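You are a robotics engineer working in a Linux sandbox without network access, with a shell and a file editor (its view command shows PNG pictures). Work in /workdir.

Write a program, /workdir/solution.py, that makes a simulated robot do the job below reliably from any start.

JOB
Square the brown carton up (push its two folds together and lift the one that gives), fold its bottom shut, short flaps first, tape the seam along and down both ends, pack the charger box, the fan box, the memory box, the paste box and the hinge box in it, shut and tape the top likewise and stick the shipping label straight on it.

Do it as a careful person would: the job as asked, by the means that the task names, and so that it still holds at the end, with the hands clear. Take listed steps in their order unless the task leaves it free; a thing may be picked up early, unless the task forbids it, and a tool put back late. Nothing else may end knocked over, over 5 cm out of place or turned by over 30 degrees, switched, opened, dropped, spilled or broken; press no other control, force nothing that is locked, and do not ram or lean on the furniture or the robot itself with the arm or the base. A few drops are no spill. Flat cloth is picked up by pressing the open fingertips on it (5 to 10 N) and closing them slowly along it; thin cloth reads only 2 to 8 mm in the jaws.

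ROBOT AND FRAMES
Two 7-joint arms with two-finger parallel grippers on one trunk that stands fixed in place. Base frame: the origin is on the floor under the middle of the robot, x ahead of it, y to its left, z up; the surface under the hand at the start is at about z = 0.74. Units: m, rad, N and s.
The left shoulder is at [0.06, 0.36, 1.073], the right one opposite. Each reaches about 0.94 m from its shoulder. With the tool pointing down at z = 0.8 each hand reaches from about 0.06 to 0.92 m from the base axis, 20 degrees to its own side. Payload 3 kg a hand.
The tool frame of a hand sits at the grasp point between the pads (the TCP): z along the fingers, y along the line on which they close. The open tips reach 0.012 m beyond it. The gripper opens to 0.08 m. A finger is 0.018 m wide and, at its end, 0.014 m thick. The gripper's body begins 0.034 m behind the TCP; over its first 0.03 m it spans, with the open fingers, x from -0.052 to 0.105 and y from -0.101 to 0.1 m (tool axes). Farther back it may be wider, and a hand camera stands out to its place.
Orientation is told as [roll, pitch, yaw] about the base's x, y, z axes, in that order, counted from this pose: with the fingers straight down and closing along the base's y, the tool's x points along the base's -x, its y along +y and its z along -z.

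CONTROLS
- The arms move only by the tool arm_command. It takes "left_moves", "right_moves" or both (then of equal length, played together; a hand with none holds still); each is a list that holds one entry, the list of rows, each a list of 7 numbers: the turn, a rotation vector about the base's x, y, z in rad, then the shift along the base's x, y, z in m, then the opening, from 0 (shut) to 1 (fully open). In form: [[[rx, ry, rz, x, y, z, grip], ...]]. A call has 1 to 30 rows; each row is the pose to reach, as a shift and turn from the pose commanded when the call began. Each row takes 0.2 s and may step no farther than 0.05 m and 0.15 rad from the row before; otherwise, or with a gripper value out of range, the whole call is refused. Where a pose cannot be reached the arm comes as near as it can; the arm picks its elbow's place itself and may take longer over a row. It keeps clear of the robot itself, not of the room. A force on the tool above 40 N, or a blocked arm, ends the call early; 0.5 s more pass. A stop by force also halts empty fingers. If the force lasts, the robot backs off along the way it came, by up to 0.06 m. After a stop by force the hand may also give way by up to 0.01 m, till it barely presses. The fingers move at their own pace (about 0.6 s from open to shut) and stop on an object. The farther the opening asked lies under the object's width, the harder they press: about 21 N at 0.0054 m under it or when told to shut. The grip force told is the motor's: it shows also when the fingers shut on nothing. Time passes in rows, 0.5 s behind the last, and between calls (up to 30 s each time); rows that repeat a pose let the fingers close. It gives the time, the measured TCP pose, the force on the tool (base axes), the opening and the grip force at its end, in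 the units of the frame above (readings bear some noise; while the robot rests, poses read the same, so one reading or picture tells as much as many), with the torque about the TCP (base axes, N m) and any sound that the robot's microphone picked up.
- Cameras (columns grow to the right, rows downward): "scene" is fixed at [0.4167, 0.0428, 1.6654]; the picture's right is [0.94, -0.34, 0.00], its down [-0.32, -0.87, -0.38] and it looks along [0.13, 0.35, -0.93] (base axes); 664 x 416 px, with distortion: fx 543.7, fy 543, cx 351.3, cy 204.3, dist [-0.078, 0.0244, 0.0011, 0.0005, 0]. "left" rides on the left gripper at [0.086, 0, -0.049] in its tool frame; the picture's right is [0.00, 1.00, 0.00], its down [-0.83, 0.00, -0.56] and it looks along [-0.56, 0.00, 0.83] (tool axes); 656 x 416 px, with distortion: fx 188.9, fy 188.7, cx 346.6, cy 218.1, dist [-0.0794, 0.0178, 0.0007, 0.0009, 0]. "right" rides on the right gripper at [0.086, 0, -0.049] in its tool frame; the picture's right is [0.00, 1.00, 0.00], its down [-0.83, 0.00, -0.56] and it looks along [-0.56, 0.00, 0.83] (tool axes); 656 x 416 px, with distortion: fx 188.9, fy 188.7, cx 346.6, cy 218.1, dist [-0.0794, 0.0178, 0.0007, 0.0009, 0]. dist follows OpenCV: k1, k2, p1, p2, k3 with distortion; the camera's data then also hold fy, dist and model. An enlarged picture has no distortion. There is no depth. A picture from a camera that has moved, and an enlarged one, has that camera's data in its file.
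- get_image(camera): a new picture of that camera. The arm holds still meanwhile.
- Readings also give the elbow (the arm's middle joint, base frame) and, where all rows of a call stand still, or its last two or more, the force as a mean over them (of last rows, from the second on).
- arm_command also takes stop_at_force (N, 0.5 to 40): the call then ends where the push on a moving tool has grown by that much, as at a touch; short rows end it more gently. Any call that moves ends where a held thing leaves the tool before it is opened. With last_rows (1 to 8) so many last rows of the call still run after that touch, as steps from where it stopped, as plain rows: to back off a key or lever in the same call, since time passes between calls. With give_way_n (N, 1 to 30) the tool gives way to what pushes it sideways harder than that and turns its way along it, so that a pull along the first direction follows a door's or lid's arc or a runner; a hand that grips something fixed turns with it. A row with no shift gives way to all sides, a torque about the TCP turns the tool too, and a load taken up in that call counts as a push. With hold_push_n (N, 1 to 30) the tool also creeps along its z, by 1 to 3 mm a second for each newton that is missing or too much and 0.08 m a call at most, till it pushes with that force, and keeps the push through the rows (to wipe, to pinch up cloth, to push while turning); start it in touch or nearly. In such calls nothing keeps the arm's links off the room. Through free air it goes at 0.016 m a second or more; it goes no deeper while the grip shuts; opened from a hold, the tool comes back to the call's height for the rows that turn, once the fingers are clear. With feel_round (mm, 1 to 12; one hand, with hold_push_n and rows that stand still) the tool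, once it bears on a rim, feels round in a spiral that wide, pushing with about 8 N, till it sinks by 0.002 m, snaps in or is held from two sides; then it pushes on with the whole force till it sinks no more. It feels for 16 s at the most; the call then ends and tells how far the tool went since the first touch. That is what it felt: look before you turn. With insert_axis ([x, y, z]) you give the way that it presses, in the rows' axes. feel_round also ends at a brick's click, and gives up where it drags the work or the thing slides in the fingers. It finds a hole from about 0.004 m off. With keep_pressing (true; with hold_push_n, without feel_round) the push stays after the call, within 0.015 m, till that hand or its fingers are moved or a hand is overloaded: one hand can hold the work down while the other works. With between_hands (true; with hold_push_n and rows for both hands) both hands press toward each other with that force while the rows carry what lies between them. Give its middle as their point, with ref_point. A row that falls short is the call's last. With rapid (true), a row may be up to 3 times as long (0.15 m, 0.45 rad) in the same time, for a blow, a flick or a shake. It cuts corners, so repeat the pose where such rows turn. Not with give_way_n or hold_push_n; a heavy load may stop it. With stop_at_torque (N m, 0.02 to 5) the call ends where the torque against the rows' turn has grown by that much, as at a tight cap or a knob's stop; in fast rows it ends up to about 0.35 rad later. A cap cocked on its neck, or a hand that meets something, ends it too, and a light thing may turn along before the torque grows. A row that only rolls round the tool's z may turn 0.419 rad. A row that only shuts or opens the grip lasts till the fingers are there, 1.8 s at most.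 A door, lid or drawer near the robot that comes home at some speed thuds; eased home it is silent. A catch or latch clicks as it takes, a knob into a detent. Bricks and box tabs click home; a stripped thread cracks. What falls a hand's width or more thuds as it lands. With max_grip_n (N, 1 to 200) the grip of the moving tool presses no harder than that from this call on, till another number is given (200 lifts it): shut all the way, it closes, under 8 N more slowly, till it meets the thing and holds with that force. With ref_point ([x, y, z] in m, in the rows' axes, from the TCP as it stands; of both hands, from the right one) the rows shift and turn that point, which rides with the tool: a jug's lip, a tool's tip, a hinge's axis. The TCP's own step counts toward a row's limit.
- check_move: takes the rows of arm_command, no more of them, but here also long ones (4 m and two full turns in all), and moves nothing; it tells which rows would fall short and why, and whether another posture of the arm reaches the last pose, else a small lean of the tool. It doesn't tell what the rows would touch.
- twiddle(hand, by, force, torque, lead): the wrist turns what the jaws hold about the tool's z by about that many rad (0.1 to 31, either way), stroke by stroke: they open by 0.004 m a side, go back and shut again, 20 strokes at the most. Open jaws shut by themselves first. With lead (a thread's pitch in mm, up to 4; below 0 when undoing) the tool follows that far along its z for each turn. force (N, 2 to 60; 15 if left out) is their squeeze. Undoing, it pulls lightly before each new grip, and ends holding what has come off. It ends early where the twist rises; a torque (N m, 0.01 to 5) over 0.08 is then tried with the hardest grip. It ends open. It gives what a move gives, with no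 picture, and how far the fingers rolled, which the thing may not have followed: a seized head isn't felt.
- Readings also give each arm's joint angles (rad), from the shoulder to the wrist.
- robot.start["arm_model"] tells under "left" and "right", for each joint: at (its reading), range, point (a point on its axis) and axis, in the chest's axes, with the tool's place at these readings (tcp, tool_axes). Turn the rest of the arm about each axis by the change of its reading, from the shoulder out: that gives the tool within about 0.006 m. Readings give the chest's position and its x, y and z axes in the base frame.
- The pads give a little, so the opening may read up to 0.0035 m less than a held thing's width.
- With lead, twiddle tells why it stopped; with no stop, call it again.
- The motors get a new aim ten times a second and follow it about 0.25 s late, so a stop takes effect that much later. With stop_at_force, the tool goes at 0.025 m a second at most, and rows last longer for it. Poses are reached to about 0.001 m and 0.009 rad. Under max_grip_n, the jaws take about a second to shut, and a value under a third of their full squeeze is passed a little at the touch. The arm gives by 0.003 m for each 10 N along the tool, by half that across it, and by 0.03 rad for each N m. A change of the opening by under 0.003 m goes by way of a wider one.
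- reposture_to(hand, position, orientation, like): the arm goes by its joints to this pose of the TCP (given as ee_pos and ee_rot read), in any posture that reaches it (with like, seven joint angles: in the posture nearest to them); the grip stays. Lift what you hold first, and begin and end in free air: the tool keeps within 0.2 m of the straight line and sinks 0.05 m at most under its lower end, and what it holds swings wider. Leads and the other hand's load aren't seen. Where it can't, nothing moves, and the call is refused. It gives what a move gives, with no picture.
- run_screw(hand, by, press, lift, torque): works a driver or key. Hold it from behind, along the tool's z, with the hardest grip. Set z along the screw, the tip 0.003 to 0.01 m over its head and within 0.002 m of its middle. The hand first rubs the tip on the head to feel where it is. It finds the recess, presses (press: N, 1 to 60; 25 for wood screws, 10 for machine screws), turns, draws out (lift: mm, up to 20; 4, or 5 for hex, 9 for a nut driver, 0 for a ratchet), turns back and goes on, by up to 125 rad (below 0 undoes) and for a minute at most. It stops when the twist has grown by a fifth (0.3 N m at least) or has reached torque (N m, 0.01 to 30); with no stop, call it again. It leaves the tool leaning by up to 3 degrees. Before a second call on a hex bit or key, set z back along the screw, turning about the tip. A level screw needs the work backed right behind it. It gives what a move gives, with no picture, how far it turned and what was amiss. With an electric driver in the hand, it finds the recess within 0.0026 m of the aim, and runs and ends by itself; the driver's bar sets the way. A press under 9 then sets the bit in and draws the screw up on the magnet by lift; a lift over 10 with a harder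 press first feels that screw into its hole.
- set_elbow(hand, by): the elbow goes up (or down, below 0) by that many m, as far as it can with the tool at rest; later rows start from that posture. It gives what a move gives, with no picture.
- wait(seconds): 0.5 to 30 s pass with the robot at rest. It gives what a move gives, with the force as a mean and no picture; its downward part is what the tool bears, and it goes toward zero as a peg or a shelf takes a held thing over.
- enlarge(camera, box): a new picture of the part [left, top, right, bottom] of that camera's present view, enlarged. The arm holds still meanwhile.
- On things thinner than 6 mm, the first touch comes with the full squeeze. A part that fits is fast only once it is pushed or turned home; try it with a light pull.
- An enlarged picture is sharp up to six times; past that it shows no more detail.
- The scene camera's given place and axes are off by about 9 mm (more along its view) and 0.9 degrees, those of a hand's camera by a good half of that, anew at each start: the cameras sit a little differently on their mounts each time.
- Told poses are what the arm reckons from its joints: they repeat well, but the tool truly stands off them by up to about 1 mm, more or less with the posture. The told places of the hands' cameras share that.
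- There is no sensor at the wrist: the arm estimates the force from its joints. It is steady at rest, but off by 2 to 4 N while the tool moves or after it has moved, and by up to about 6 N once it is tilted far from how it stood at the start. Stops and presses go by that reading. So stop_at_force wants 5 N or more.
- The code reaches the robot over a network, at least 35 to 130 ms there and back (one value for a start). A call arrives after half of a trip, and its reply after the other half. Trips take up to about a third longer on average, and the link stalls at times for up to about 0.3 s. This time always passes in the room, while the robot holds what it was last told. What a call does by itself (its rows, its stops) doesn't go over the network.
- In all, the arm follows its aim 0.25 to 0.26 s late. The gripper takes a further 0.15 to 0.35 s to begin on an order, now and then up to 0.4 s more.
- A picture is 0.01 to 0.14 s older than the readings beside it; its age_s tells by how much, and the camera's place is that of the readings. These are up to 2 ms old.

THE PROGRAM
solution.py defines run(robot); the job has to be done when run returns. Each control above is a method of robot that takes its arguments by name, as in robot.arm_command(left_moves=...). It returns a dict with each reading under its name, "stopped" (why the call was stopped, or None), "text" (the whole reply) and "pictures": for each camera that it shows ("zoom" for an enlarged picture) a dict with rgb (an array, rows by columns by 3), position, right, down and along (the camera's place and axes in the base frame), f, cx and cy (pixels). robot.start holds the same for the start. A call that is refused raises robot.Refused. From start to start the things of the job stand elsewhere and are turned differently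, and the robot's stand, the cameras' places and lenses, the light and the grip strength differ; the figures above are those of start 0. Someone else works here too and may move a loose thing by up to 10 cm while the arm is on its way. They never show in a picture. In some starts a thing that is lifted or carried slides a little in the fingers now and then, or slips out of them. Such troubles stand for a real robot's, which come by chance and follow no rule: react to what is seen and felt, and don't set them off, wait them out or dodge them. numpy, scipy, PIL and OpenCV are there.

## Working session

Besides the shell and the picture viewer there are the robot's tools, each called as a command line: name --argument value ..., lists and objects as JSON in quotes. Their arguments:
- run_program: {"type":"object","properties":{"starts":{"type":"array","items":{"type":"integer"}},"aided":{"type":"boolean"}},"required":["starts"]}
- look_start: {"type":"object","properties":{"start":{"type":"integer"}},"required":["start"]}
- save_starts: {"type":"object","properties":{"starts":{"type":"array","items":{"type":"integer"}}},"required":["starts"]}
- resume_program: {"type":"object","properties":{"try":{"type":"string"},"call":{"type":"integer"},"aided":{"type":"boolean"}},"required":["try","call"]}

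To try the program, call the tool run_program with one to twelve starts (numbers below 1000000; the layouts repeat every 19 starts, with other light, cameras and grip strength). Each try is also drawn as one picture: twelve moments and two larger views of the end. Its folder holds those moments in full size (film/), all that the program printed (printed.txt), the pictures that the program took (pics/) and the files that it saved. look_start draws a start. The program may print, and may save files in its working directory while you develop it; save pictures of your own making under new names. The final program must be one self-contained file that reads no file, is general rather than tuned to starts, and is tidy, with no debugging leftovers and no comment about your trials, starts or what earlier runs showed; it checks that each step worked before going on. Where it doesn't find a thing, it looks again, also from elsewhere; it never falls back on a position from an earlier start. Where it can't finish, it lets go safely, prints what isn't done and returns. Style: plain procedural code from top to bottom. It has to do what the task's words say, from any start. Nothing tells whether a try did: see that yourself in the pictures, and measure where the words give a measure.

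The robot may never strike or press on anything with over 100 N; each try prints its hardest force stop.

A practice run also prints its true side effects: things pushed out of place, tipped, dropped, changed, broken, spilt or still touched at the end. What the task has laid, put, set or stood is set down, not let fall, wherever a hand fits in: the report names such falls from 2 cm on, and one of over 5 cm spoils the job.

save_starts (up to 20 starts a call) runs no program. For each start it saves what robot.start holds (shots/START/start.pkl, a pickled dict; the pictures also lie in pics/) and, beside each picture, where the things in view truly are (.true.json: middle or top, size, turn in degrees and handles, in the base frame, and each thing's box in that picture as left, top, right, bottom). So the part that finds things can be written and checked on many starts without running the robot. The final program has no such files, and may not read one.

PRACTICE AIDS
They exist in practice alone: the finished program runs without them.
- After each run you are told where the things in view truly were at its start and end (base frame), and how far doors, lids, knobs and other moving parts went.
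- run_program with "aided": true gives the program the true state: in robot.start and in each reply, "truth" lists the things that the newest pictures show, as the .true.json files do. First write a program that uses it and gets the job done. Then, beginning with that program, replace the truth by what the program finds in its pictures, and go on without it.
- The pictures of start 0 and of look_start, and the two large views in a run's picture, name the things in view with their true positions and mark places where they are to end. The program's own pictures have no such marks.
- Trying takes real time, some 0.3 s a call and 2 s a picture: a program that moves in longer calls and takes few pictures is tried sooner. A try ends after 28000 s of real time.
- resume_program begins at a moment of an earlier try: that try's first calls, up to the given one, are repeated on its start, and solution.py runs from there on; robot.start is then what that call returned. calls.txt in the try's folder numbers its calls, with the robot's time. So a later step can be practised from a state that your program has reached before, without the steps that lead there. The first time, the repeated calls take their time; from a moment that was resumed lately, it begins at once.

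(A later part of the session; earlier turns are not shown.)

```bash
cd /workdir; cat dev/sol/10_base.py dev/sol/50_carton.py
```

```text
"""Sets up a flat carton, tapes its bottom, packs five boxes, tapes its top and labels it.

Lengths are in metres and angles in degrees, joint angles excepted. A pose of a hand is
(position, axes, opening). A place of a thing is (x, y, yaw, ...) on the table.
"""
import itertools

import cv2
import numpy as np
from scipy.optimize import least_squares
from scipy.spatial.transform import Rotation

X, Y, Z = np.eye(3)
SIDE = {"left": 1, "right": -1}
OTHER = {"left": "right", "right": "left"}
DOWN = np.diag([-1.0, 1.0, -1.0])       # tool axes with the fingers down, closing along y
TABLE = 0.74
TABLE_SIZE = (0.7, 0.8)
TIP = 0.0122                            # from the TCP to the fingertips
ROWS = 30                               # in one call
TRIES = 3

# The carton: its inside, its hinges from the middle, their heights with each end up, and the flaps' length.
INNER = (0.22, 0.15)
HALF = {"short": 0.112, "long": 0.0768}
HINGE = {"bottom": {"short": 0.1635, "long": 0.167}, "top": {"short": 0.088, "long": 0.0927}}
FLAP = 0.076
CARD = 0.0035
FLAT = (0.243, 0.372)
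FOLD_GRIP = -0.026                      # where the folds are held, from their middle
CLASP_HEIGHT = 0.109                    # where the walls are held to turn the carton over
FLAPS = {"short": slice(4, 6), "long": slice(6, 8)}     # in the carton's place, and among its parts
SPREAD = {"short": -90, "long": -82}    # how far the top flaps are bent outward; half of it stays
AJAR = 53                               # where long flaps rest after they were held shut
LABEL = (0.114, 0.076)
LABEL_GRIP = 0.021                      # from where the label bends to the fingertips that hold it
LABEL_SPOT = np.array([0, 0.036, 0.0947])
LEAFLET = (0.42, 0.3)
FEEDER = (0.108, 0.12, 0.075)
BOXES = {"memory": (0.08, 0.042, 0.018), "paste": (0.07, 0.026, 0.024), "charger": (0.09, 0.048, 0.03),
         "fan": (0.055, 0.055, 0.022), "hinge": (0.075, 0.034, 0.024)}
# The tape gun lying on its side, from its middle, with x toward its nose.
GUN_ROLLER = np.array([0.1415, -0.0505, 0.0])
GUN_WIDTH = 0.058
GUN_HANDLE = 0.022
ROLLER = 0.0115
DABS = (0.043, 0.017)                   # how far down the end walls the tape is pressed on
DAB_LEAN = {1: 90, -1: 18}              # the handle's slope at the far and the near wall

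ROBOT = {}      # the robot's link and its newest readings
ARMS = {}       # per hand: the model of the arm
AIM = {}        # per hand: the pose last commanded
CAMERAS = {}    # per hand: the colour of the table and the error of the mount
PLACES = {}     # per thing: where it was last seen
LIFTED = {}     # per thing that was lifted and not set down again: where it lay
TAPED = set()   # the stretches of tape that were heard to run


class Trouble(Exception):
    """A step that did not work."""


def require(condition, trouble):
    if not condition:
        raise Trouble(trouble)


# ---------------------------------------------------------------- geometry

def vec(*values):
    return np.array(values, float)


def sin(angle):
    return np.sin(np.radians(angle))


def cos(angle):
    return np.cos(np.radians(angle))


def turn(axis, angle):
    return cv2.Rodrigues(axis * np.radians(angle))[0]


def wrap(angle, period=360):
    return (angle + period / 2) % period - period / 2


def axes(along, camera_side):
    """Tool axes with the fingers along one direction and the camera toward another."""
    y = np.cross(along, camera_side)
    y = y / np.linalg.norm(y)
    return np.column_stack([np.cross(y, along), y, along])


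def at(place, points):
    """Points given in the frame of a place on the table, in the base frame."""
    return np.asarray(points, float) @ turn(Z, place[2]).T + (place[0], place[1], TABLE)


def moved(place, shift):
    """The place shifted along its own axes."""
    return vec(*at(place, shift)[:2], *place[2:])


def distance(first, second):
    return np.hypot(first[0] - second[0], first[1] - second[1])


def spot(ahead, left, yaw=0):
    """A place, told from the middle of the table's near edge."""
    return PLACES["table"] + (ahead - TABLE_SIZE[0] / 2, left, yaw)


def block(middle, size, tilt=0):
    """The corners of a block, tilted about y; corners 4, 2 and 1 adjoin corner 0 along x, y and z."""
    corners = np.array(list(itertools.product((-0.5, 0.5), repeat=3))) * size
    return corners @ turn(Y, tilt).T + middle


def clearance(points, radii, blocks):
    """The least gap between a set of balls (last axis but one) and the blocks."""
    least = np.full(points.shape[:-2], 1.0)
    for corners in blocks:
        edges = corners[[4, 2, 1]] - corners[0]
        size = np.linalg.norm(edges, axis=1)
        beyond = np.abs((points - corners.mean(0)) @ (edges.T / size)) - size / 2
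        gaps = np.linalg.norm(np.maximum(beyond, 0), axis=-1) + np.minimum(beyond.max(-1), 0) - radii
        least = np.minimum(least, gaps.min(-1))
    return least


# ---------------------------------------------------------------- the things' shapes, as convex parts

def carton_parts(end, skew, *flaps):
    """Walls and upper flaps of the carton with that end up; a flap's angle is 0 upright and 90 shut."""
    parts = []
    for (kind, azimuth), angle in zip((("short", 0), ("short", 180), ("long", 90), ("long", 270)), flaps):
        width = INNER[kind == "short"]
        hinge = vec(HALF[kind], 0, HINGE[end][kind])
        wall = block(hinge * (1, 1, 0.5), (0.001, width, hinge[2]))
        flap = block(hinge + FLAP / 2 * vec(-sin(angle), 0, cos(angle)), (0.001, width - 0.006, FLAP - 0.002), -angle)
        parts += [part @ turn(Z, azimuth).T for part in (wall, flap)]
    return [part + np.outer(part[:, 1], X) * sin(skew) for part in parts[::2] + parts[1::2]]


def gun_parts(roll):
    """The gun's tape and handle, and two blocks round the rest; rolled by 180, its plate hides part of the handle."""
    angles, length = np.arange(0, 360, 20), 0.106 if roll else 0.128
    tape = np.vstack([np.c_[0.038 + 0.054 * cos(angles), 0.01 + 0.054 * sin(angles), 0 * angles + z]
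                      for z in (-0.025, 0.025)])
    handle = block((length / 2 - 0.151, -0.017, 0), (length, GUN_HANDLE, 0.03))
    bulk = [block((0.036, 0.009, 0), (0.1, 0.1, GUN_WIDTH)), block((0.12, -0.04, 0), (0.07, 0.05, GUN_WIDTH))]
    return [part @ turn(X, roll).T + GUN_WIDTH / 2 * Z for part in (tape, handle, *bulk)]


def leaflet_part(height):
    """The leaflet from its foot up to a height along its leaning sheet."""
    return block(height / 2 * vec(sin(25), 0, cos(25)), (0.002, LEAFLET[0], height), 25)


def shape(name, place):
    """The convex parts that make the outline of a thing at a place."""
    if name in HINGE:
        parts = carton_parts(name, *place[3:])
    elif name in BOXES:
        parts = [block((0, 0, place[5] / 2), place[3:])]
    elif name == "gun":
        parts = gun_parts(place[3])[:2]
    elif name == "flat":
        parts = [block((0, 0, 0.005), (*FLAT, 0.008))]
    elif name == "label":
        parts = [block((0, 0, place[3]), (*LABEL, 0.0004))]
    elif name == "feeder":
        parts = [block((0.031, 0, FEEDER[2] / 2), FEEDER)]
    else:
        parts = [leaflet_part(0.05)]
    return [at(place, part) for part in parts]


# ---------------------------------------------------------------- setting the carton up

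def fold_pose(side, camera, point, lean, rise=0, dip=0):
    """A hand whose fingertips' edge pushes on a fold at a point, its camera outward (1) or inward (-1).

    Rise turns the hand from upright to level, and dip lifts its wrist from there.
    """
    tool = turn(Y, rise) @ turn(X, -side * lean) @ axes(-Z, camera * side * Y)
    tool = turn(np.cross(Z, tool[:, 2]), dip) @ tool
    return point - tool @ (-0.009 * camera, 0, TIP), tool, 0.05


def squaring_steps(place, cameras, fine=True):
    """The steps that push the folds together, lift one, open the carton, stand it up and leave it."""
    def lying(gap, height, opened=2, speed=0.2):
        left = vec(FOLD_GRIP, sum(INNER) / 2 + gap, CARD + height)
        right = left + vec(0, -INNER[0] - INNER[1] * cos(opened) - 2 * gap, INNER[1] * sin(opened))
        return placed(place, {"left": fold_pose(1, cameras[1], left, 8), "right": fold_pose(-1, cameras[-1], right, 10),
                              "speed": speed})[0]

    def held(x, y, yaw, height, opened, tilt, lean, rise, dip):
        span = np.hypot(INNER[0] + INNER[1] * cos(opened), INNER[1] * sin(opened))
        half = span / 2 - np.interp(opened, (24, 90, 130), (0.004, 0.002, 0))
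        frame = turn(Y, rise) @ turn(X, -tilt)
        return placed((x, y, yaw), both(lambda side: fold_pose(
            side, cameras[side], height * Z + frame @ (FOLD_GRIP, side * half, 0), lean, rise, dip)))[0]

    x, y, _ = standing_spot(place)
    keys = np.array([(*moved(place, 0.0065 * Y), 0.034, 24, 9.7, 9, 0, 0), (place[0], y - 0.02, 0, 0.14, 30, 9, 18, 0, 0),
                     (x, y - 0.03, 0, 0.21, 75, -5, 62, 0, 0), (x, y - 0.02, 0, 0.2, 80, -5, 64, 90, 0),
                     (x, y, 0, 0.126, 138, -12, 66, 90, 15), (x, y, 0, 0.123, 120, -12, 66, 90, 15),
                     (x, y, 0, 0.123, 68, -12, 66, 90, 20), (x, y, 0, 0.2, 55, -12, 66, 85, 20),
                     (x, y, 0, 0.36, 55, -12, 40, 30, 0)])
    sweeps = [[held(*key) for key in np.linspace(first, last, count if fine else 4)[1:]]
              for first, last, count in zip(keys, keys[1:], (13, 21, 26, 21, 11, 21, 3, 5))]
    squeeze = [lying(0.008, 0.17), lying(0.008, 0.08), lying(0.008, 0.005, speed=0.1), lying(0.008, 0, speed=0.004),
               lying(-0.004, 0, speed=0.015), *[lying(-0.004, 0, opened) for opened in (3, 4, 5, 6, 8, 10, 12, 15, 18, 21, 24)]]
    return squeeze, sum(sweeps[:4], []), sum(sweeps[4:], [])


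def standing_spot(flat):
    return spot(np.clip(flat[0] - spot(0.01, 0)[0], 0.07, 0.11), -0.06)


def plan_squaring():
    """Where the flat carton and the hands have most room, and which way each hand's camera is to face."""
    places = [spot(*place) for place in itertools.product((0.05, 0.08, 0.11), np.arange(-0.1, 0.03, 0.02), (0, -12))]
    costs = np.array([8 * lack(room_around(place, FLAT), 0.02) + 10 * distance(place, spot(0.08, -0.04))
                      + 0.04 * abs(place[2]) for place in places])
    blocks, strain = obstacles("flat"), {}
    for camera in (1, -1):
        trials = [squaring_steps(place, {1: camera, -1: camera}, fine=False) for place in places]
        for hand, side in SIDE.items():
            paths = [[step[hand] for step in squeeze[:3] + swing + leave] for squeeze, swing, leave in trials]
            strain[side, camera] = postures(hand, paths, blocks)[0].min(1) + [
                8 * lack(hand_room(path, blocks)[0].min(), 0.018) for path in paths]
    best = np.argmin(costs + sum(np.minimum(strain[side, 1], strain[side, -1]) for side in (1, -1)))
    return places[best], {side: min((1, -1), key=lambda camera: strain[side, camera][best]) for side in (1, -1)}


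def draw_flat(goal):
    """Draws the flat carton over the table with two fingertips; tells whether it came to the goal."""
    def pressing(place, height, speed):
        step = {"left": fingertip(vec(0.04, 0.085, height), Z, turn(X, -15) @ turn(Y, 15) @ DOWN, 0),
                "right": fingertip(vec(-0.03, -0.09, height + 0.002), Z, turn(X, 3) @ turn(Z, 35) @ DOWN, 0)}
        return placed(place, dict(step, speed=speed))[0]

    for _ in range(TRIES):
        place = PLACES["flat"]
        prepare(pressing(place, 0.16, 0.2), pressing(place, 0.01, 0.2), pressing(goal, 0.01, 0.2), pressing(goal, 0.15, 0.2))
        if not locate("flat", [take_view(hand) for hand in SIDE]):
            find("flat")
        if distance(place, PLACES["flat"]) < 0.015:
            break
    place = PLACES["flat"]
    between = place + (goal - place) * (0.8, 0.5, 0.4)
    follow(pressing(place, 0.02, 0.12), pressing(place, 0.0055, 0.015), pressing(between, 0.0055, 0.06),
           pressing(goal, 0.0055, 0.06), pressing(goal, 0.15, 0.2))
    PLACES["flat"] = goal
    find("flat")
    return distance(goal, PLACES["flat"]) < 0.015 and abs(PLACES["flat"][2] - goal[2]) < 5


def stand_up(cameras):
    """Pushes the folds together, lifts the one that gives, and stands the opened carton bottom up."""
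    squeeze, swing, leave = squaring_steps(PLACES["flat"], cameras)
    prepare(*squeeze, *swing, *leave, but=["flat"])
    follow(*squeeze)
    if not 3 < push("right", Y) < 25:
        follow(*squeeze[::-1])
        return False
    follow(*swing)
    call("wait", seconds=10)
    follow(*leave)
    PLACES["bottom"] = vec(*standing_spot(PLACES.pop("flat"))[:2], 40, 0, 0, 0, 0, 0)
    return True


def square_up():
    goal, cameras = plan_squaring()
    for _ in range(TRIES + 1):
        if draw_flat(goal) and stand_up(cameras):
            return
    raise Trouble("the carton does not open")


# ---------------------------------------------------------------- moving the standing carton

def best_place(places, stages):
    """The place where the carton has room and the arms can best do its stages of steps; the first is preferred."""
    costs = np.array([20 * lack(room_around(place, INNER), 0.03) + 15 * distance(place, places[0])
                      + 0.03 * abs(place[2] - places[0][2]) for place in places])
    for trials in zip(*map(stages, places)):
        costs += effort(trials, *HINGE) / 2
    return places[costs.argmin()]


def work_spot(end):
    """Where to fold and tape an end of the carton."""
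    def stages(place):
        taping = placed(place, *tape)
        return [placed(place, *short[:2], *short[5::3]), placed(place, *long[1::8]), placed(place, *carry),
                [{**taping[0], **gun_lift("right", PLACES["gun"], 0)[-1]}, *taping]]

    short, long = (steps(end, 38 * (end == "top"))[0] for steps in (short_flap_steps, long_flap_steps))
    tape, carry = sum(tape_steps(end), []), pinch_steps(end, -30) if end == "top" else clasp_approach()
    places = itertools.product((0.14, 0.115, 0.16, 0.18, 0.2), (-0.06, -0.1, -0.025), (0, 12, 18, 24))
    return best_place([spot(*place) for place in places], stages)


def pinch_steps(end, angle):
    """Steps that take two flaps between the fingers: the bottom's long ones, or the top's short ones at that angle."""
    def long(side, lift):
        return vec(side * 0.07, side * HALF["long"], HINGE[end]["long"] + 0.058 + lift), turn(Y, side * 12) @ DOWN, 0.5

    def short(side, angle, opening, lift=0):
        point = vec(side * (HALF["short"] - 0.062 * sin(angle)), 0, HINGE[end]["short"] + 0.062 * cos(angle) + lift)
        return point, axes(-vec(side * sin(22), 0, cos(22)), side * Y), opening

    if end == "bottom":
        return [both(long, 0.09), both(long, 0)]
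    return [both(short, min(angle, -12), 0.7, 0.11), both(short, min(angle, -12), 0.7), both(short, -22, 0.3)]


def move_carton(end, goal):
    """Carries the carton by two flaps to the goal, unless it stands there; gives the last views of it."""
    def gripping(place, lift, opening):
        return placed(place, {hand: shifted(steps[-1][hand], lift * Z, opening) for hand in SIDE})[0]

    for _ in range(TRIES + 1):
        views = find(end)
        place = PLACES[end]
        if distance(place, goal) < 0.016 and abs(place[2] - goal[2]) < 6:
            return views
        steps = pinch_steps(end, place[4:6].mean())
        shares = (1 - cos(np.linspace(0, 180, 10 + int(abs(goal[2] - place[2]) / 5)))) / 2
        take = placed(place, *steps) + [gripping(place, 0, 0)] * 3
        carry = [gripping(place[:3] + share * (goal - place[:3]), 0.005, 0) for share in shares] + [gripping(goal, 0, 0)] * 2
        leave = [gripping(goal, 0, 0.5)] * 3 + placed(goal, *pinch_steps(end, (place[4:6].mean() - 22) / 2)[-2::-1])
        prepare(*take, *carry, *leave, but=[end])
        follow(*take)
        if all(0.001 < ROBOT[hand + "_opening"] < 0.008 for hand in SIDE):
            follow(*carry, *leave)
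            PLACES[end] = vec(*goal, *place[3:])
        else:
            follow(*take[::-1])
    raise Trouble("the carton does not come to its place")


def clasp_step(height, angle, lean, gap, speed=0.2):
    """Both hands with their open fingertips that far from the long walls of the carton, which is turned by angle."""
    return both(lambda side: fingertip(vec(0, side * (HALF["long"] + CARD / 2 + gap), height), side * Y,
                                       turn(Y, angle) @ axes(-vec(0, side * cos(lean), sin(lean)), -Z), 1), speed=speed)


def clasp_approach():
    return [clasp_step(CLASP_HEIGHT + lift, 0, lean, gap)
            for lift, lean, gap in ((0.14, 55, 0.04), (0.08, 38, 0.03), (0.02, 20, 0.02), (0, 20, 0.01))]


def turn_over(goal):
    """Takes the carton between both hands by its long walls and sets it down on its bottom."""
    def clasping(place, *arguments):
        return placed(place, clasp_step(*arguments))[0]

    place, squeeze = PLACES["bottom"][:3], -0.004
    middle = vec(place[0], spot(0, -0.115)[1], 0)
    quarters = (0.25, 0.5, 0.75, 1)
    take = placed(place, *clasp_approach()) + [clasping(place, CLASP_HEIGHT, 0, 20, squeeze, 0.015)]
    swing = [clasping(place, CLASP_HEIGHT + 0.04, 0, 16, squeeze),
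             *[clasping(place + k * (middle - place), 0.15 + 0.05 * k, 0, 16 - 16 * k * k, squeeze) for k in quarters],
             *[clasping(middle, 0.2, 180 * k, 0, squeeze) for k in quarters],
             *[clasping(middle + k * (goal - middle), 0.2 - 0.13 * k, 180, -28 * k, squeeze) for k in quarters],
             clasping(goal, 0.06, 180, -28, squeeze, 0.015), clasping(goal, 0.06, 180, -28, 0.008, 0.02),
             clasping(goal, 0.1, 180, -34, 0.025), clasping(goal, 0.26, 180, -60, 0.05)]
    prepare(*take, *swing, but=["bottom"])
    follow(*take)
    if push("left", -Y) + push("right", Y) < 6:
        follow(*take[::-1])
    else:
        follow(*swing)
        PLACES["top"] = vec(*goal, -PLACES.pop("bottom")[3], 0, 0, 0, 0)


# ---------------------------------------------------------------- flaps

def flap_pose(side, end, kind, angle, face, radius, lean, opening, lift=0, out=0):
    """A hand whose fingertip lies on a flap's outer face (1) or inner face (-1), at a radius from its hinge."""
    outward = side * (X if kind == "short" else Y)
    tool = axes(-sin(lean) * outward - cos(lean) * Z, side * Y)
    normal = face * (cos(angle) * outward + sin(angle) * Z)
    point = ((HALF[kind] + out - radius * sin(angle)) * outward + (HINGE[end][kind] + lift + radius * cos(angle)) * Z
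             + CARD / 2 * normal)
    return fingertip(point, normal, tool, opening, np.sign(-outward @ tool[:, 1]) if kind == "short" else 0)


def short_flap_steps(end, spread):
    def pose(side, angle, lift=0, out=0):
        return flap_pose(side, end, "short", angle, 1, np.interp(angle, (60, 130), (0.047, 0.035)),
                         np.interp(angle, (-20, 30, 90, 150), (8, 20, 20, 14)), np.clip(0.7 + angle / 60, 0, 1), lift, out)

    out = 0.01 + FLAP * sin(spread)
    fold = [both(pose, angle) for angle in np.linspace(-20, 151, 16)]
    return ([both(pose, -20, 0.09, out), both(pose, -20, -0.01, out), *fold],
            [both(pose, 125), both(pose, 90), both(pose, 80, 0.1)])


def long_flap_steps(end, spread):
    def pose(side, angle, lift=0, out=0):
        return flap_pose(side, end, "long", angle, 1, np.interp(angle, (45, 75), (0.06, 0.038)),
                         np.interp(angle, (-20, 0, 60), (15, 25, 45)), 0.4, lift, out)

    out = 0.005 + FLAP * sin(spread)
    fold = [both(pose, angle) for angle in (*range(-20, 91, 5), 94, 98)]
    return ([both(pose, -20, 0.09, out), both(pose, -20, -0.02, out), *fold],
            [both(pose, 90), both(pose, 70), both(pose, 45), both(pose, 20, 0.08)])


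def spread_steps(kind, angle):
    def pose(side, angle, lift=0):
        lean = np.interp(angle, (-80, -25), (0 if kind == "short" else 12, 24))
        return flap_pose(side, "top", kind, angle, -1, np.interp(angle, (-70, -30), (0.059, 0.065)), lean, 0.5, lift)

    bend = [both(pose, now) for now in np.linspace(angle + 12, SPREAD[kind], 9)]
    return [both(pose, angle + 12, 0.09), *bend], [both(pose, -60), both(pose, -40, 0.01), both(pose, -40, 0.1)]


def flaps_show(views, end, kind, angle):
    """How much of a flap of that kind shows at that angle, from 0 to 1."""
    place = PLACES[end].copy()
    place[FLAPS[kind]] = angle
    parts = shape(end, place)
    walls = np.vstack(parts[:4])
    behind = [walls, *parts[FLAPS["long"]]] if kind == "short" else [walls]
    return max(shows(views, end, [flap], behind) for flap in parts[FLAPS[kind]])


def fold_short_flaps(end):
    """Folds the short flaps far in and holds them till their creases keep them level."""
    move_carton(end, work_spot(end))
    for _ in range(TRIES):
        fold, leave = short_flap_steps(end, max(-PLACES[end][FLAPS["short"]].min(), 0))
        push_flaps(end, fold, 22, leave)
        PLACES[end][FLAPS["short"]] = 90
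        if flaps_show(find(end), end, "short", 0) < 0.45:
            return
    PLACES[end][FLAPS["short"]] = 0
    raise Trouble("the short flaps do not stay down")


def fold_shut(end):
    """Folds the short flaps, then the long ones, which stay leaning in till they are taped."""
    if PLACES[end][FLAPS["short"]].min() < AJAR:
        fold_short_flaps(end)
    else:
        find(end)
    fold, leave = long_flap_steps(end, max(-PLACES[end][FLAPS["long"]].min(), 0))
    require(push_flaps(end, fold, 10, leave) < 0.004, "the long flaps do not shut")
    PLACES[end][FLAPS["long"]] = AJAR


def push_flaps(end, bend, seconds, leave):
    """Bends two flaps, holds them and leaves; tells how far above the first step of leaving the hands were held."""
    bend, leave = placed(PLACES[end], *bend), placed(PLACES[end], *leave)
    prepare(*bend, *leave)
    follow(*bend)
    call("wait", seconds=seconds)
    gap = max(pose_now(hand)[0][2] - leave[0][hand][0][2] for hand in SIDE)
    follow(*leave)
    return gap


def spread_flaps(kind):
    bend, leave = spread_steps(kind, PLACES["top"][FLAPS[kind]].max())
    push_flaps("top", bend, 1, leave)
    PLACES["top"][FLAPS[kind]] = SPREAD[kind] / 2


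def open_for_packing():
    """Stands the carton on its taped bottom, crosswise, with its flaps spread out of the hands' way."""
    places = list(itertools.product((0.085, 0.1, 0.12), (-0.03, -0.055, -0.08, -0.01)))
    pinch, (long, short) = pinch_steps("top", -22), (spread_steps(kind, 0)[0][::3] for kind in ("long", "short"))
    goal = best_place([spot(*place) for place in places], lambda place: [
        placed(place, clasp_step(0.06, 180, -28, 0.01)), placed(place, *long), placed(place, *pinch)])
    for _ in range(TRIES):
        if "bottom" in PLACES:
            find("bottom")
            turn_over(goal)
    require("top" in PLACES, "the carton cannot be held")
    find("top")
    if PLACES["top"][FLAPS["long"]].max() > -30:
        spread_flaps("long")
    PLACES["packing"] = best_place([spot(*place, 90) for place in places], lambda place: [placed(place, *pinch, *short)])
    move_carton("top", PLACES["packing"])
    spread_flaps("short")
```

```bash
cd /workdir && cat dev/sol/20_arm.py dev/sol/30_motion.py dev/sol/90_run.py
```

```text
# ---------------------------------------------------------------- the arms' model

def model_arm(hand, start):
    """Joint axes of an arm, and balls that cover its links: (link, middle, radius)."""
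    arm = {key: np.array(value, float) for key, value in start["arm_model"][hand].items()}
    arm["range"][3, 0] = 0.62   # the arm is at full stretch well before the elbow's stop
    point, tcp = arm["point"] + start["chest position"], arm["tcp"] + start["chest position"]
    axis = arm["axis"] / np.linalg.norm(arm["axis"], axis=1, keepdims=True)
    nearest = []
    for i in range(6):
        along = np.linalg.lstsq(np.c_[axis[i], -axis[i + 1]], point[i + 1] - point[i], rcond=None)[0]
        nearest.append((point[i] + along[0] * axis[i], point[i + 1] + along[1] * axis[i + 1]))
    shoulder, (elbow, forearm), wrist, flange = nearest[0][0], nearest[3], nearest[4][0], nearest[5][1]
    neck = wrist + 0.52 * (forearm - wrist)
    inward = -SIDE[hand] * axis[5]
    x, y, z = arm["tool_axes"]
    rods = [(0, shoulder - 0.3 * Z, shoulder, 0.08, 4), (3, shoulder, elbow, 0.06, 4),
            (3, elbow - 0.055 * axis[3], elbow + 0.055 * axis[3], 0.058, 3), (4, forearm, neck, 0.056, 4),
            (5, neck + 0.06 * inward, wrist + 0.09 * inward, 0.033, 5), (5, wrist, wrist + 0.08 * inward, 0.055, 3),
            (6, wrist, flange, 0.046, 3), (6, flange - 0.04 * z, flange + 0.075 * z, 0.045, 4),
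            (7, tcp - 0.06 * z - 0.078 * y, tcp - 0.06 * z + 0.078 * y, 0.026, 9),
            (7, tcp - 0.085 * z - 0.075 * y, tcp - 0.085 * z + 0.075 * y, 0.028, 7),
            (7, tcp - 0.058 * z + 0.09 * x, tcp - 0.1 * z + 0.04 * x, 0.021, 3),
            (7, tcp - 0.046 * z - 0.04 * x, tcp - 0.066 * z - 0.04 * x, 0.016, 2)]
    balls = [(link, a + k * (b - a), radius) for link, a, b, radius, n in rods for k in np.linspace(0, 1, n)]
    arm["link"], arm["middle"], arm["radius"] = (np.array(column) for column in zip(*balls))
    ARMS[hand] = dict(arm, point=point, axis=axis, tcp=tcp, shoulder=shoulder)


def link_frames(hand, joints):
    """Turn and shift of each link, for many sets of joint angles at once."""
    arm = ARMS[hand]
    turns, shifts = [np.tile(np.eye(3), (len(joints), 1, 1))], [np.zeros((len(joints), 3))]
    for axis, point, angle in zip(arm["axis"], arm["point"], (joints - arm["at"]).T[:, :, None, None]):
        cross = np.cross(np.eye(3), axis)
        turns.append(turns[-1] @ (np.eye(3) + np.sin(angle) * cross + (1 - np.cos(angle)) * (cross @ cross)))
        shifts.append(shifts[-1] + (turns[-2] - turns[-1]) @ point)
    return np.stack(turns, 1), np.stack(shifts, 1)


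def arm_balls(hand, joints):
    arm = ARMS[hand]
    turns, shifts = link_frames(hand, joints)
    return np.einsum("nbij,bj->nbi", turns[:, arm["link"]], arm["middle"]) + shifts[:, arm["link"]]


def tool_poses(hand, joints):
    turns, shifts = link_frames(hand, joints)
    return turns[:, 7] @ ARMS[hand]["tcp"] + shifts[:, 7], turns[:, 7] @ ARMS[hand]["tool_axes"].T


def finger_balls(opening):
    """Balls that cover the fingers, in the tool's frame, and their radii."""
    rows = [(x, side * (0.04 * opening + out), z, radius) for side in (1, -1) for x in (-0.003, 0.003)
            for out, z, radius in ((0.007, 0.005, 0.008), (0.009, -0.008, 0.01), (0.015, -0.025, 0.012))]
    return np.array(rows)[:, :3], np.array(rows)[:, 3]


def solve_joints(hand, joints, position, tool, rounds):
    """Moves each set of joint angles toward its pose by the least change; also tells how far off it ends."""
    arm = ARMS[hand]
    for done in range(rounds + 1):
        turns, shifts = link_frames(hand, joints)
        tcp = turns[:, 7] @ arm["tcp"] + shifts[:, 7]
        twist = Rotation.from_matrix(tool @ arm["tool_axes"] @ turns[:, 7].transpose(0, 2, 1)).as_rotvec()
        error = np.hstack([position - tcp, 0.3 * twist])
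        if done == rounds:
            return joints, np.linalg.norm(error, axis=1)
        axis = np.einsum("nkij,kj->nki", turns[:, :7], arm["axis"])
        point = np.einsum("nkij,kj->nki", turns[:, :7], arm["point"]) + shifts[:, :7]
        effect = np.concatenate([np.cross(axis, tcp[:, None] - point), 0.3 * axis], axis=2)
        step = (effect @ np.linalg.solve(effect.transpose(0, 2, 1) @ effect + 1e-4 * np.eye(6), error[..., None]))[..., 0]
        step /= np.maximum(1, np.abs(step).max(1, keepdims=True) / 0.3)
        joints = np.clip(joints + step, *arm["range"].T)


def joints_now(hand):
    return np.array([ROBOT[hand + "_joint angles"]], float)


def pose_now(hand):
    return vec(*ROBOT[hand + "_ee_pos"]), Rotation.from_euler("xyz", ROBOT[hand + "_ee_rot"]).as_matrix() @ DOWN


# ---------------------------------------------------------------- moving

def call(control, **arguments):
    reply = getattr(ROBOT["link"], control)(**arguments)
    ROBOT.update(reply, sounds=ROBOT["sounds"] + str(reply.get("heard", "")))
    return reply


def heard(sound):
    """How often a sound was heard since this was last asked."""
    count, ROBOT["sounds"] = ROBOT["sounds"].count(sound), ""
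    return count


def holds(hand, width):
    return AIM[hand][2] == 0 and abs(ROBOT[hand + "_opening"] - width) < 0.005


def both(pose_of, *arguments, speed=0.2, **named):
    """A step for both hands; pose_of takes the side first, 1 for the left hand."""
    return {"speed": speed, **{hand: pose_of(side, *arguments, **named) for hand, side in SIDE.items()}}


def shifted(pose, shift, opening=None):
    return pose[0] + shift, pose[1], pose[2] if opening is None else opening


def placed(place, *steps):
    """Steps given in the frame of a place, in the base frame."""
    return [{**step, **{hand: (at(place, step[hand][0]), turn(Z, place[2]) @ step[hand][1], step[hand][2])
                        for hand in SIDE if hand in step}} for step in steps]


def fingertip(point, normal, tool, opening, finger=0):
    """The pose in which one fingertip (1 or -1 along the tool's y) or both (0) rest on a point of a face."""
    corners = np.array([(x, side * (0.04 * opening + y), TIP) for side in ((finger,) if finger else (1, -1))
                        for x in (-0.009, 0.009) for y in (0, 0.014)]) @ tool.T
    middle = corners.mean(0)
    return point - middle - normal * ((corners - middle) @ normal).min(), tool, opening


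def push(hand, direction):
    """The force with which a hand pushes in a direction."""
    return -np.dot(ROBOT[hand + "_force"], direction)


def rows_of(steps, start):
    """Per hand, the poses along straight lines through the steps, a row apart."""
    last = dict(start)
    rows = {hand: [] for hand in SIDE if any(hand in step for step in steps)}
    for step in steps:
        goal = {hand: step.get(hand, last[hand]) for hand in rows}
        ways = {hand: (goal[hand][0] - last[hand][0],
                       Rotation.from_matrix(goal[hand][1] @ last[hand][1].T).as_rotvec(degrees=True)) for hand in rows}
        count = int(max(max(np.linalg.norm(shift) / (0.2 * step.get("speed", 0.2)), np.linalg.norm(twist) / 8.3)
                        for shift, twist in ways.values()) - 1e-6) + 1
        for hand, (shift, twist) in ways.items():
            rows[hand] += [(last[hand][0] + k * shift, turn(twist, k) @ last[hand][1], goal[hand][2])
                           for k in np.arange(1, count + 1) / count]
        last.update(goal)
    return rows


def follow(*steps, **options):
    """Moves through the steps; with stop_at_force, tells whether it touched."""
    rows = rows_of(steps, AIM)
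    for first in range(0, max(map(len, rows.values())), ROWS):
        part = {hand: poses[first:first + ROWS] for hand, poses in rows.items()}
        moves = {hand + "_moves": [[np.r_[Rotation.from_matrix(tool @ AIM[hand][1].T).as_rotvec(),
                                          position - AIM[hand][0], opening].tolist()
                                    for position, tool, opening in poses]] for hand, poses in part.items()}
        reply = call("arm_command", **moves, **options)
        hitch = reply["stopped"] or " ".join(f"{key} {reply[key]}" for key in reply if "out of reach" in key)
        for hand, poses in part.items():
            AIM[hand] = (*pose_now(hand), poses[-1][2]) if hitch else poses[-1]
        if hitch and not (options and reply["stopped"]):
            raise Trouble(hitch)
        if hitch:
            return True
    return False


def set_grip(opening, *hands):
    follow(*[{hand: shifted(AIM[hand], 0, opening) for hand in hands}] * 2)


def obstacles(*but):
    """Blocks for the table, the wall on its left, the apparatus on its right and the things on it."""
    table = PLACES["table"]
    blocks = [at(table, block((0, -0.4, -0.05), (TABLE_SIZE[0], 2, 0.1))),
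              at(table, block((0, TABLE_SIZE[1] / 2 + 0.495, 0), (4, 1, 4))),
              at(table, block((0.15, -TABLE_SIZE[1] / 2 - 0.34, 0), (0.4, 0.6, 0.26)))] * ("table" not in but)
    for name, place in PLACES.items():
        if name in (*but, "table", "packing"):
            continue
        if name == "leaflet":
            blocks.append(at(place, leaflet_part(LEAFLET[1])))
        elif name == "gun":
            blocks += [at(place, part) for part in gun_parts(place[3])[1:]]
        else:
            blocks += shape(name, place)
    return blocks


def hand_room(poses, blocks):
    """For each pose of a hand, the least gap to the blocks of its body, and that of its fingers."""
    arm = ARMS["left"]
    own = arm["link"] == 7
    body = (arm["middle"][own] - arm["tcp"]) @ arm["tool_axes"].T
    fingers = np.array([position + finger_balls(opening)[0] @ tool.T for position, tool, opening in poses])
    return (clearance(np.array([position + body @ tool.T for position, tool, _ in poses]), arm["radius"][own], blocks),
            clearance(fingers, finger_balls(0)[1], blocks))


def room_around(place, size):
    """The gap between the carton, covering that size at a place, and the other things."""
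    shares = np.linspace(-0.5, 0.5, 15)
    points = at(place, [(x * size[0], y * size[1], 0.014) for x in shares for y in shares])
    return clearance(points, 0, obstacles("table", "flat", *HINGE))


def lack(value, wanted):
    """A cost that is 0 from the wanted value up, 1 at nothing and grows fast below that."""
    return np.maximum(1 - value / wanted, 0) ** 2


def ball_gap(first, first_radii, second, second_radii):
    squares = np.sum(first ** 2, -1)[..., None] + np.sum(second ** 2, -1)[..., None, :] - 2 * first @ second.swapaxes(-1, -2)
    return (np.sqrt(np.maximum(squares, 0)) - first_radii[:, None] - second_radii).min((-2, -1))


def postures(hand, paths, blocks):
    """Tries each path (equally many poses) from many postures of the arm.

    Gives the costs (path, posture) and the joint angles (path, posture, pose).
    """
    arm, now = ARMS[hand], joints_now(hand)
    seeds = np.array([(swing, 0.2 + 0.6 * abs(swing), -swing, 2.2, roll, 0.8, 0)
                      for swing in (0, -0.5, 0.5, -1.2, 1.2) for roll in (0, -1.7, 1.7)] + [now[0]])
    positions = np.repeat([[pose[0] for pose in path] for path in paths], len(seeds), axis=0)
    tools = np.repeat([[pose[1] for pose in path] for path in paths], len(seeds), axis=0)
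    joints = np.tile(seeds, (len(paths), 1))
    wrists = positions[:, 0] - 0.2 * tools[:, 0, :, 2] - arm["shoulder"]
    joints[:, 0] -= SIDE[hand] * np.arctan2(wrists[:, 1], wrists[:, 0])
    joints[len(seeds) - 1::len(seeds)] = now
    rest = arm["tool_axes"] @ link_frames(hand, joints)[0][:, 7].transpose(0, 2, 1) @ tools[:, 0]
    roll = np.arctan2(rest[:, 1, 0] - rest[:, 0, 1], rest[:, 0, 0] + rest[:, 1, 1])
    middle = arm["range"][6].mean()
    joints[:, 6] = middle + wrap(joints[:, 6] + roll * (arm["axis"][6] @ arm["tool_axes"][2]) - middle, 2 * np.pi)

    track, worst = [], 0
    outer, own = arm["link"] >= 5, (arm["link"] > 0) & (arm["link"] < 7)
    columns = [np.concatenate([each[key][each["link"] == 0] for each in ARMS.values()]) for key in ("middle", "radius")]
    for i in range(positions.shape[1]):
        joints, miss = solve_joints(hand, joints, positions[:, i], tools[:, i], 5 if i else 25)
        balls = arm_balls(hand, joints)
        margin = np.minimum(joints - arm["range"][:, 0], arm["range"][:, 1] - joints).min(1)
        cost = (4000 * np.maximum(miss - 0.001, 0) + 5 * lack(margin, 0.2) + 3 * (1.4 - balls[:, 9, 2])
                + 8 * lack(clearance(balls[:, own], arm["radius"][own], blocks), 0.025)
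                + 8 * lack(ball_gap(balls[:, outer], arm["radius"][outer], *columns), 0.06))
        worst = np.maximum(worst, cost)
        track.append(joints)
    costs = worst + 0.1 * np.linalg.norm(track[0] - now, axis=1) + np.mean(np.square(track), axis=0)[:, 2]
    return costs.reshape(len(paths), -1), np.stack(track, 1).reshape(len(paths), len(seeds), -1, 7)


def swerve(positions):
    """How far ways of the tool (last axis but one) sink under their lower end, and stray from the straight line."""
    first, last = positions[..., :1, :], positions[..., -1:, :]
    line = first + np.linspace(0, 1, positions.shape[-2])[:, None] * (last - first)
    return (np.minimum(first, last) - positions)[..., 2].max(-1), np.linalg.norm(positions - line, axis=-1).max(-1)


def way_costs(hand, ways):
    """For ways of joint angles, a cost that grows as the arm nears things or the robot, or the tool swerves."""
    arm, other, blocks = ARMS[hand], OTHER[hand], obstacles()
    moving, outer = arm["link"] > 0, arm["link"] >= 5
    balls, positions = arm_balls(hand, ways.reshape(-1, 7)), tool_poses(hand, ways.reshape(-1, 7))[0]
    gaps = [clearance(balls[:, moving], arm["radius"][moving], blocks), clearance(positions[:, None], 0.03, blocks),
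            ball_gap(balls[:, outer], arm["radius"][outer], arm["middle"][~moving], arm["radius"][~moving] + 0.01),
            ball_gap(balls, arm["radius"], arm_balls(other, joints_now(other)), ARMS[other]["radius"])]
    sink, stray = swerve(positions.reshape(len(ways), -1, 3))
    return (lack(np.array(gaps), 0.03).reshape(4, len(ways), -1).sum((0, 2))
            + lack(0.06 - sink, 0.03) + lack(0.22 - stray, 0.07))


def route(hand, goal):
    """Joint angles along a way to the goal, bowed as far as it takes to make it a good one."""
    shares, chance = np.linspace(0, 1, 17)[:, None], np.random.default_rng(0)
    straight, bows = joints_now(hand) + shares * (goal - joints_now(hand)), np.zeros((1, 7))
    for spread in (0.6, 0.4, 0.3, 0.2, 0.1, 0):
        ways = np.clip(straight + 4 * shares * (1 - shares) * bows[:, None], *(ARMS[hand]["range"] + (0.05, -0.05)).T)
        costs = way_costs(hand, ways) + 0.5 * np.linalg.norm(bows, axis=1)
        if costs.min() < 0.5:
            break
        bows = bows[costs.argmin()] + spread * np.vstack([np.zeros(7), chance.normal(size=(60, 7))])
    return ways[costs.argmin()]


def travel(hand, way, pose, insist):
    """Takes an arm along a way of joint angles to a pose; in halves if the way is bent, or refused and insisted on."""
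    positions, tools = tool_poses(hand, way)
    sink, stray = swerve(positions)
    if sink < 0.04 and stray < 0.18 and np.abs(way - np.linspace(way[0], way[-1], len(way))).max() < 0.1:
        try:
            reply = call("reposture_to", hand=hand, position=pose[0].tolist(), like=way[-1].tolist(),
                         orientation=Rotation.from_matrix(pose[1] @ DOWN).as_euler("xyz").tolist())
            AIM[hand] = (*(pose_now(hand) if reply["stopped"] else pose[:2]), AIM[hand][2])
            require(not reply["stopped"], reply["stopped"])
            return True
        except ROBOT["link"].Refused:
            if len(way) == 2 or not insist:
                return False
    half = len(way) // 2
    return travel(hand, way[:half + 1], (positions[half], tools[half]), insist) and travel(hand, way[half:], pose, insist)


def best_pair(options):
    """From each arm's costs and tracks of joint angles, the two tracks that go best together, and their cost."""
    costs, tracks, balls = {}, {}, {}
    for hand, (cost, track) in options.items():
        best = np.argsort(cost)[:6]
        costs[hand], tracks[hand] = cost[best], track[best]
        balls[hand] = arm_balls(hand, track[best].reshape(-1, 7)).reshape(len(best), track.shape[1], -1, 3)
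    gaps = ball_gap(balls["left"][:, None], ARMS["left"]["radius"], balls["right"], ARMS["right"]["radius"])
    total = costs["left"][:, None] + costs["right"] + 6 * lack(gaps - 0.015, 0.05).max(2)
    left, right = np.unravel_index(total.argmin(), total.shape)
    return {"left": tracks["left"][left], "right": tracks["right"][right]}, total.min()


def prepare(*steps, but=()):
    """Brings the hands to the first step, in the postures that suit all the steps best."""
    rows = rows_of([dict(step, speed=0.2) for step in steps], {**AIM, **steps[0]})
    options = {hand: (np.zeros(1), joints_now(hand)[None]) for hand in SIDE}
    for hand, poses in rows.items():
        (cost,), (track,) = postures(hand, [poses[:-1:2] + poses[-1:]], obstacles(*but))
        ways = np.linspace(joints_now(hand), track[:, 0], 9, axis=1)
        options[hand] = cost + np.minimum(way_costs(hand, ways), 1.5), track
    tracks, _ = best_pair(options)

    # The hand that gives room goes first.
    waiting = sorted((hand for hand in rows if np.abs(tracks[hand][0] - joints_now(hand)).max() > 0.15),
                     key=lambda hand: SIDE[hand] * (AIM[hand][0][1] - steps[0][hand][0][1]))
    for insist in (False, True, True):
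        waiting = [hand for hand in waiting if not travel(hand, route(hand, tracks[hand][0]), steps[0][hand], insist)]
    require(not waiting, "an arm finds no way to its next pose")
    follow(dict(steps[0], speed=0.2))


def effort(trials, *but):
    """For each list of steps of both hands, a cost that grows as the arms get cramped or near to things."""
    blocks, options, costs = obstacles(*but), {}, 0
    rows = [rows_of([dict(step, speed=9) for step in steps], steps[0]) for steps in trials]
    count = max(len(row["left"]) for row in rows)
    for hand in SIDE:
        paths = [row[hand] + row[hand][-1:] * (count - len(row[hand])) for row in rows]
        options[hand] = postures(hand, paths, blocks)
        costs = costs + vec(*[8 * lack(hand_room(path, blocks)[0].min(), 0.018) for path in paths])
    return costs + [best_pair({hand: (cost[i], track[i]) for hand, (cost, track) in options.items()})[1]
                    for i in range(len(trials))]


def look_pose(side, x, y, height=0.34, yaw=0, lean=0):
    """A hand above the table, turned outward by yaw and leaning back by lean."""
    return vec(x, y, TABLE + height), turn(Z, -side * yaw) @ turn(Y, lean) @ DOWN, 1.0


def park(hand):
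    prepare({hand: look_pose(1, 0.5, 0.38, 0.68, 90) if hand == "left" else look_pose(-1, 0.42, -0.32, 0.45, 90)})


# ---------------------------------------------------------------- the job

def let_go():
    """Lowers what a hand still holds till it touches, opens the hands and lifts them clear."""
    call("wait", seconds=1)
    for hand in SIDE:
        try:
            AIM[hand] = (*pose_now(hand), AIM[hand][2])
            if AIM[hand][2] == 0 and ROBOT[hand + "_opening"] > 0.01:
                follow({hand: shifted(AIM[hand], (TABLE + 0.02 - AIM[hand][0][2]) * Z), "speed": 0.025}, stop_at_force=8)
            set_grip(min(ROBOT[hand + "_opening"] / 0.08 + 0.2, 1), hand)
            follow({hand: shifted(AIM[hand], np.clip(TABLE + 0.36 - AIM[hand][0][2], 0, 0.2) * Z), "speed": 0.1})
        except (Trouble, ROBOT["link"].Refused) as trouble:
            print(f"The {hand} hand could not get clear: {trouble}")


def succeeds(title, job, *arguments):
    """Does a job, anew after each trouble; tells whether it worked."""
    for _ in range(2 * TRIES):
        try:
            job(*arguments)
            return True
        except (Trouble, ROBOT["link"].Refused) as trouble:
            print(f"Trouble in {title}: {trouble}.")
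            let_go()
    return False


def run(robot):
    for state in (ROBOT, CAMERAS, PLACES, LIFTED, TAPED):
        state.clear()
    ROBOT.update(robot.start, link=robot, sounds="")
    for hand in SIDE:
        model_arm(hand, robot.start)
        AIM[hand] = (*pose_now(hand), 1.0)

    packing = [(f"packing the {name} box", pack, name) for name in PACKING]
    jobs = [("finding the things", survey), ("squaring the carton up", square_up),
            ("folding the bottom", fold_shut, "bottom"), ("taping the bottom", tape_shut, "bottom"),
            ("turning the carton over", open_for_packing), *packing,
            ("folding the top", fold_shut, "top"), ("taping the top", tape_shut, "top"),
            ("sticking the label on", stick_label), ("pressing the label down", press_label)]
    for done, job in enumerate(jobs):
        if not succeeds(*job):
            print(f"Not done: {', '.join(title for title, *_ in jobs[done:])}.")
            return
    print("The carton is packed, taped and labelled.")
```

```bash
cd /workdir && cat dev/lg.sh; W=230 N=60 dev/lg.sh '056_start43' 1 | head -60
```

```text
#!/bin/bash
# lg.sh RUNGLOB JOB [JOBEND] : log of a job without routine lines
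for d in /workdir/runs/$1; do echo "== $(basename $d)"; awk -v a="JOB $2 " -v b="JOB $((${3:-$2}+1)) " 'index($0,a)==1{p=1} index($0,b)==1{p=0} p' $d/log.txt | grep -vE "^    fit |^JOB" | awk '/STOPPED|REFUSED|\[/ || !/prepare:[0-9]+<look|mv prepare/' | sed -e 's/(cpu [0-9.]*)//' -e 's/(the readings are.*measured one//' -e 's/-0\([,)]\)/0\1/g' -e 's/e(0,0,0) //g' -e 's/prepare:[0-9]*<//' | cut -c1-${W:-200} | head -${N:-200}; done
== 056_start43
    plan_squaring ['(0.3650,0.1597,0.0)', {1: 1, -1: 1}] 
#22 t45 rp draw_flat:9<square_up:3 l q(0.1,-0.2,0.1,2.7,0.5,0.8,-0.0) dq0.04
#23 t47 rp draw_flat:9<square_up:3 r q(0.9,0.2,0.0,2.3,0.1,0.6,0.0) dq0.00
    locate True flat (0.3833,0.1557,12.3) ERR(1,-4) -0.7  
#27 t54 mv draw_flat:16 |l F(2,1,0) o0.0 |r e(0,0,-1) F(1,-1,0) o0.0
    locate True flat (0.3655,0.1624,1.8) ERR(0,0) -0.2  
#33 t65 rp stand_up:3<square_up:3 l q(0.7,-0.3,-0.5,2.4,-0.3,1.7,-1.9) dq0.03
#34 t67 rp stand_up:3<square_up:3 l q(1.2,0.1,-1.0,2.5,-0.3,1.7,-2.1) dq0.06
#35 t68 rp stand_up:3<square_up:3 l q(1.8,0.5,-1.6,2.6,0.2,1.6,-2.3) dq0.05
#36 t70 rp stand_up:3<square_up:3 l q(2.2,1.0,-2.1,3.0,1.1,1.2,-2.4) dq0.02
#37 t72 rp stand_up:3<square_up:3 r q(0.8,-0.1,0.1,2.7,0.3,0.5,-1.0) dq0.02
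#39 t76 mv stand_up:4 |l e(0,11,5) F(0,-1,1) o4.3 |r e(2,-25,-51) F(1,-1,2) o4.3 STOPPED stopped in row 10 (left hand): the force on the tool passed its limit at 40 N 
TROUBLE follow<follow<stand_up stopped in row 10 (left hand): the force on the tool passed its limit at 40 N (the readings are from after the stop); the commanded pose is now the me
#43 t78 wait let_go:2 |l F(2,0,0) o4.3 |r F(0,-1,0) o4.3
#44 t79 mv let_go:8 |l F(2,0,0) o20.4
#45 t82 mv let_go:9 |l e(-1,0,0) F(0,1,0) o20.4
#46 t83 mv let_go:8 |r F(0,0,0) o20.4
#47 t86 mv let_go:9 |r F(-1,0,1) o20.4
    plan_squaring ['(0.3650,0.1597,0.0)', {1: 1, -1: 1}] 
#48 t98 rp draw_flat:9<square_up:3 l q(1.9,0.7,-1.7,2.5,0.8,1.4,-2.0) dq0.02
#49 t100 rp draw_flat:9<square_up:3 l q(1.3,0.3,-1.1,2.3,0.6,1.5,-1.5) dq0.08
#50 t101 rp draw_flat:9<square_up:3 l q(0.8,0.1,-0.6,2.4,0.5,1.3,-0.9) dq0.03
#51 t103 rp draw_flat:9<square_up:3 l q(0.2,-0.2,0.0,2.7,0.4,0.9,-0.1) dq0.01
#52 t106 rp draw_flat:9<square_up:3 r q(1.0,0.1,0.0,2.4,0.0,0.6,0.3) dq0.03
    locate True flat (0.3668,0.1588,1.2) ERR(1,-4) -0.8  
#56 t111 mv draw_flat:16 |l F(1,0,-1) o0.0 |r F(1,1,0) o0.0
    locate True flat (0.3652,0.1629,0.8) ERR(0,-1) -0.2  
#62 t122 rp stand_up:3<square_up:3 l q(0.7,-0.3,-0.5,2.5,-0.4,1.4,-1.9) dq0.03
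#63 t124 rp stand_up:3<square_up:3 l q(1.2,0.1,-0.9,2.6,-0.3,1.4,-2.1) dq0.09
#64 t126 rp stand_up:3<square_up:3 l q(1.8,0.5,-1.6,2.7,0.1,1.3,-2.3) dq0.05
#65 t128 rp stand_up:3<square_up:3 l q(2.2,1.0,-2.1,3.0,1.1,1.2,-2.4) dq0.01
#66 t130 rp stand_up:3<square_up:3 r q(0.8,-0.2,0.0,2.7,0.3,0.5,-1.0) dq0.04
#68 t135 mv stand_up:4 |l e(0,11,2) F(0,-2,3) o4.1 |r e(1,-25,-54) F(1,0,-1) o5.5 STOPPED stopped in row 14 (left hand): the force on the tool passed its limit at 40 N 
TROUBLE follow<follow<stand_up stopped in row 14 (left hand): the force on the tool passed its limit at 40 N (the readings are from after the stop); the commanded pose is now the me
#72 t136 wait let_go:2 |l F(1,1,-1) o4.1 |r F(0,0,0) o5.5
#73 t138 mv let_go:8 |l F(1,1,0) o19.9
#74 t140 mv let_go:9 |l F(2,1,-2) o19.9
#75 t142 mv let_go:8 |r F(0,0,0) o21.4
#76 t144 mv let_go:9 |r F(1,0,1) o21.4
    plan_squaring ['(0.3650,0.1597,0.0)', {1: 1, -1: 1}] 
#77 t158 rp draw_flat:9<square_up:3 r q(0.9,0.1,0.1,2.4,0.0,0.6,0.3) dq0.08
#78 t160 rp draw_flat:9<square_up:3 l q(1.9,0.7,-1.7,2.5,0.7,1.4,-2.0) dq0.04
#79 t162 rp draw_flat:9<square_up:3 l q(1.3,0.3,-1.1,2.3,0.6,1.4,-1.5) dq0.07
#80 t163 rp draw_flat:9<square_up:3 l q(0.8,0.1,-0.6,2.4,0.5,1.3,-0.9) dq0.03
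#81 t165 rp draw_flat:9<square_up:3 l q(0.2,-0.2,0.0,2.7,0.4,0.9,-0.1) dq0.01
    locate True flat (0.3664,0.1588,0.4) ERR(1,-5) -0.6  
#85 t171 mv draw_flat:16 |l e(-1,0,0) F(1,0,0) o0.0 |r F(0,0,0) o0.0
    locate True flat (0.3648,0.1630,0.9) ERR(-1,-1) -0.1  
#91 t182 rp stand_up:3<square_up:3 l q(0.7,-0.3,-0.5,2.5,-0.4,1.4,-1.9) dq0.02
#92 t184 rp stand_up:3<square_up:3 l q(1.2,0.1,-1.0,2.6,-0.3,1.4,-2.1) dq0.08
#93 t185 rp stand_up:3<square_up:3 l q(1.8,0.5,-1.6,2.7,0.1,1.3,-2.3) dq0.05
#94 t187 rp stand_up:3<square_up:3 l q(2.2,1.0,-2.1,3.0,1.1,1.2,-2.4) dq0.01
#95 t189 rp stand_up:3<square_up:3 r q(0.8,-0.2,0.1,2.7,0.3,0.5,-1.0) dq0.03
#97 t193 mv stand_up:4 |l e(0,11,5) F(1,-1,1) o3.1 |r e(0,-25,-52) F(1,1,1) o5.5 STOPPED stopped in row 10 (left hand): the force on the tool passed its limit at 40 N 
TROUBLE follow<follow<stand_up stopped in row 10 (left hand): the force on the tool passed its limit at 40 N (the readings are from after the stop); the commanded pose is now the me
#101 t195 wait let_go:2 |l F(1,0,0) o3.1 |r F(0,0,1) o5.5
#102 t196 mv let_go:8 |l F(0,0,0) o19.2
#103 t199 mv let_go:9 |l e(-1,0,0) F(1,2,-1) o19.2
#104 t200 mv let_go:8 |r F(2,1,1) o21.4
```

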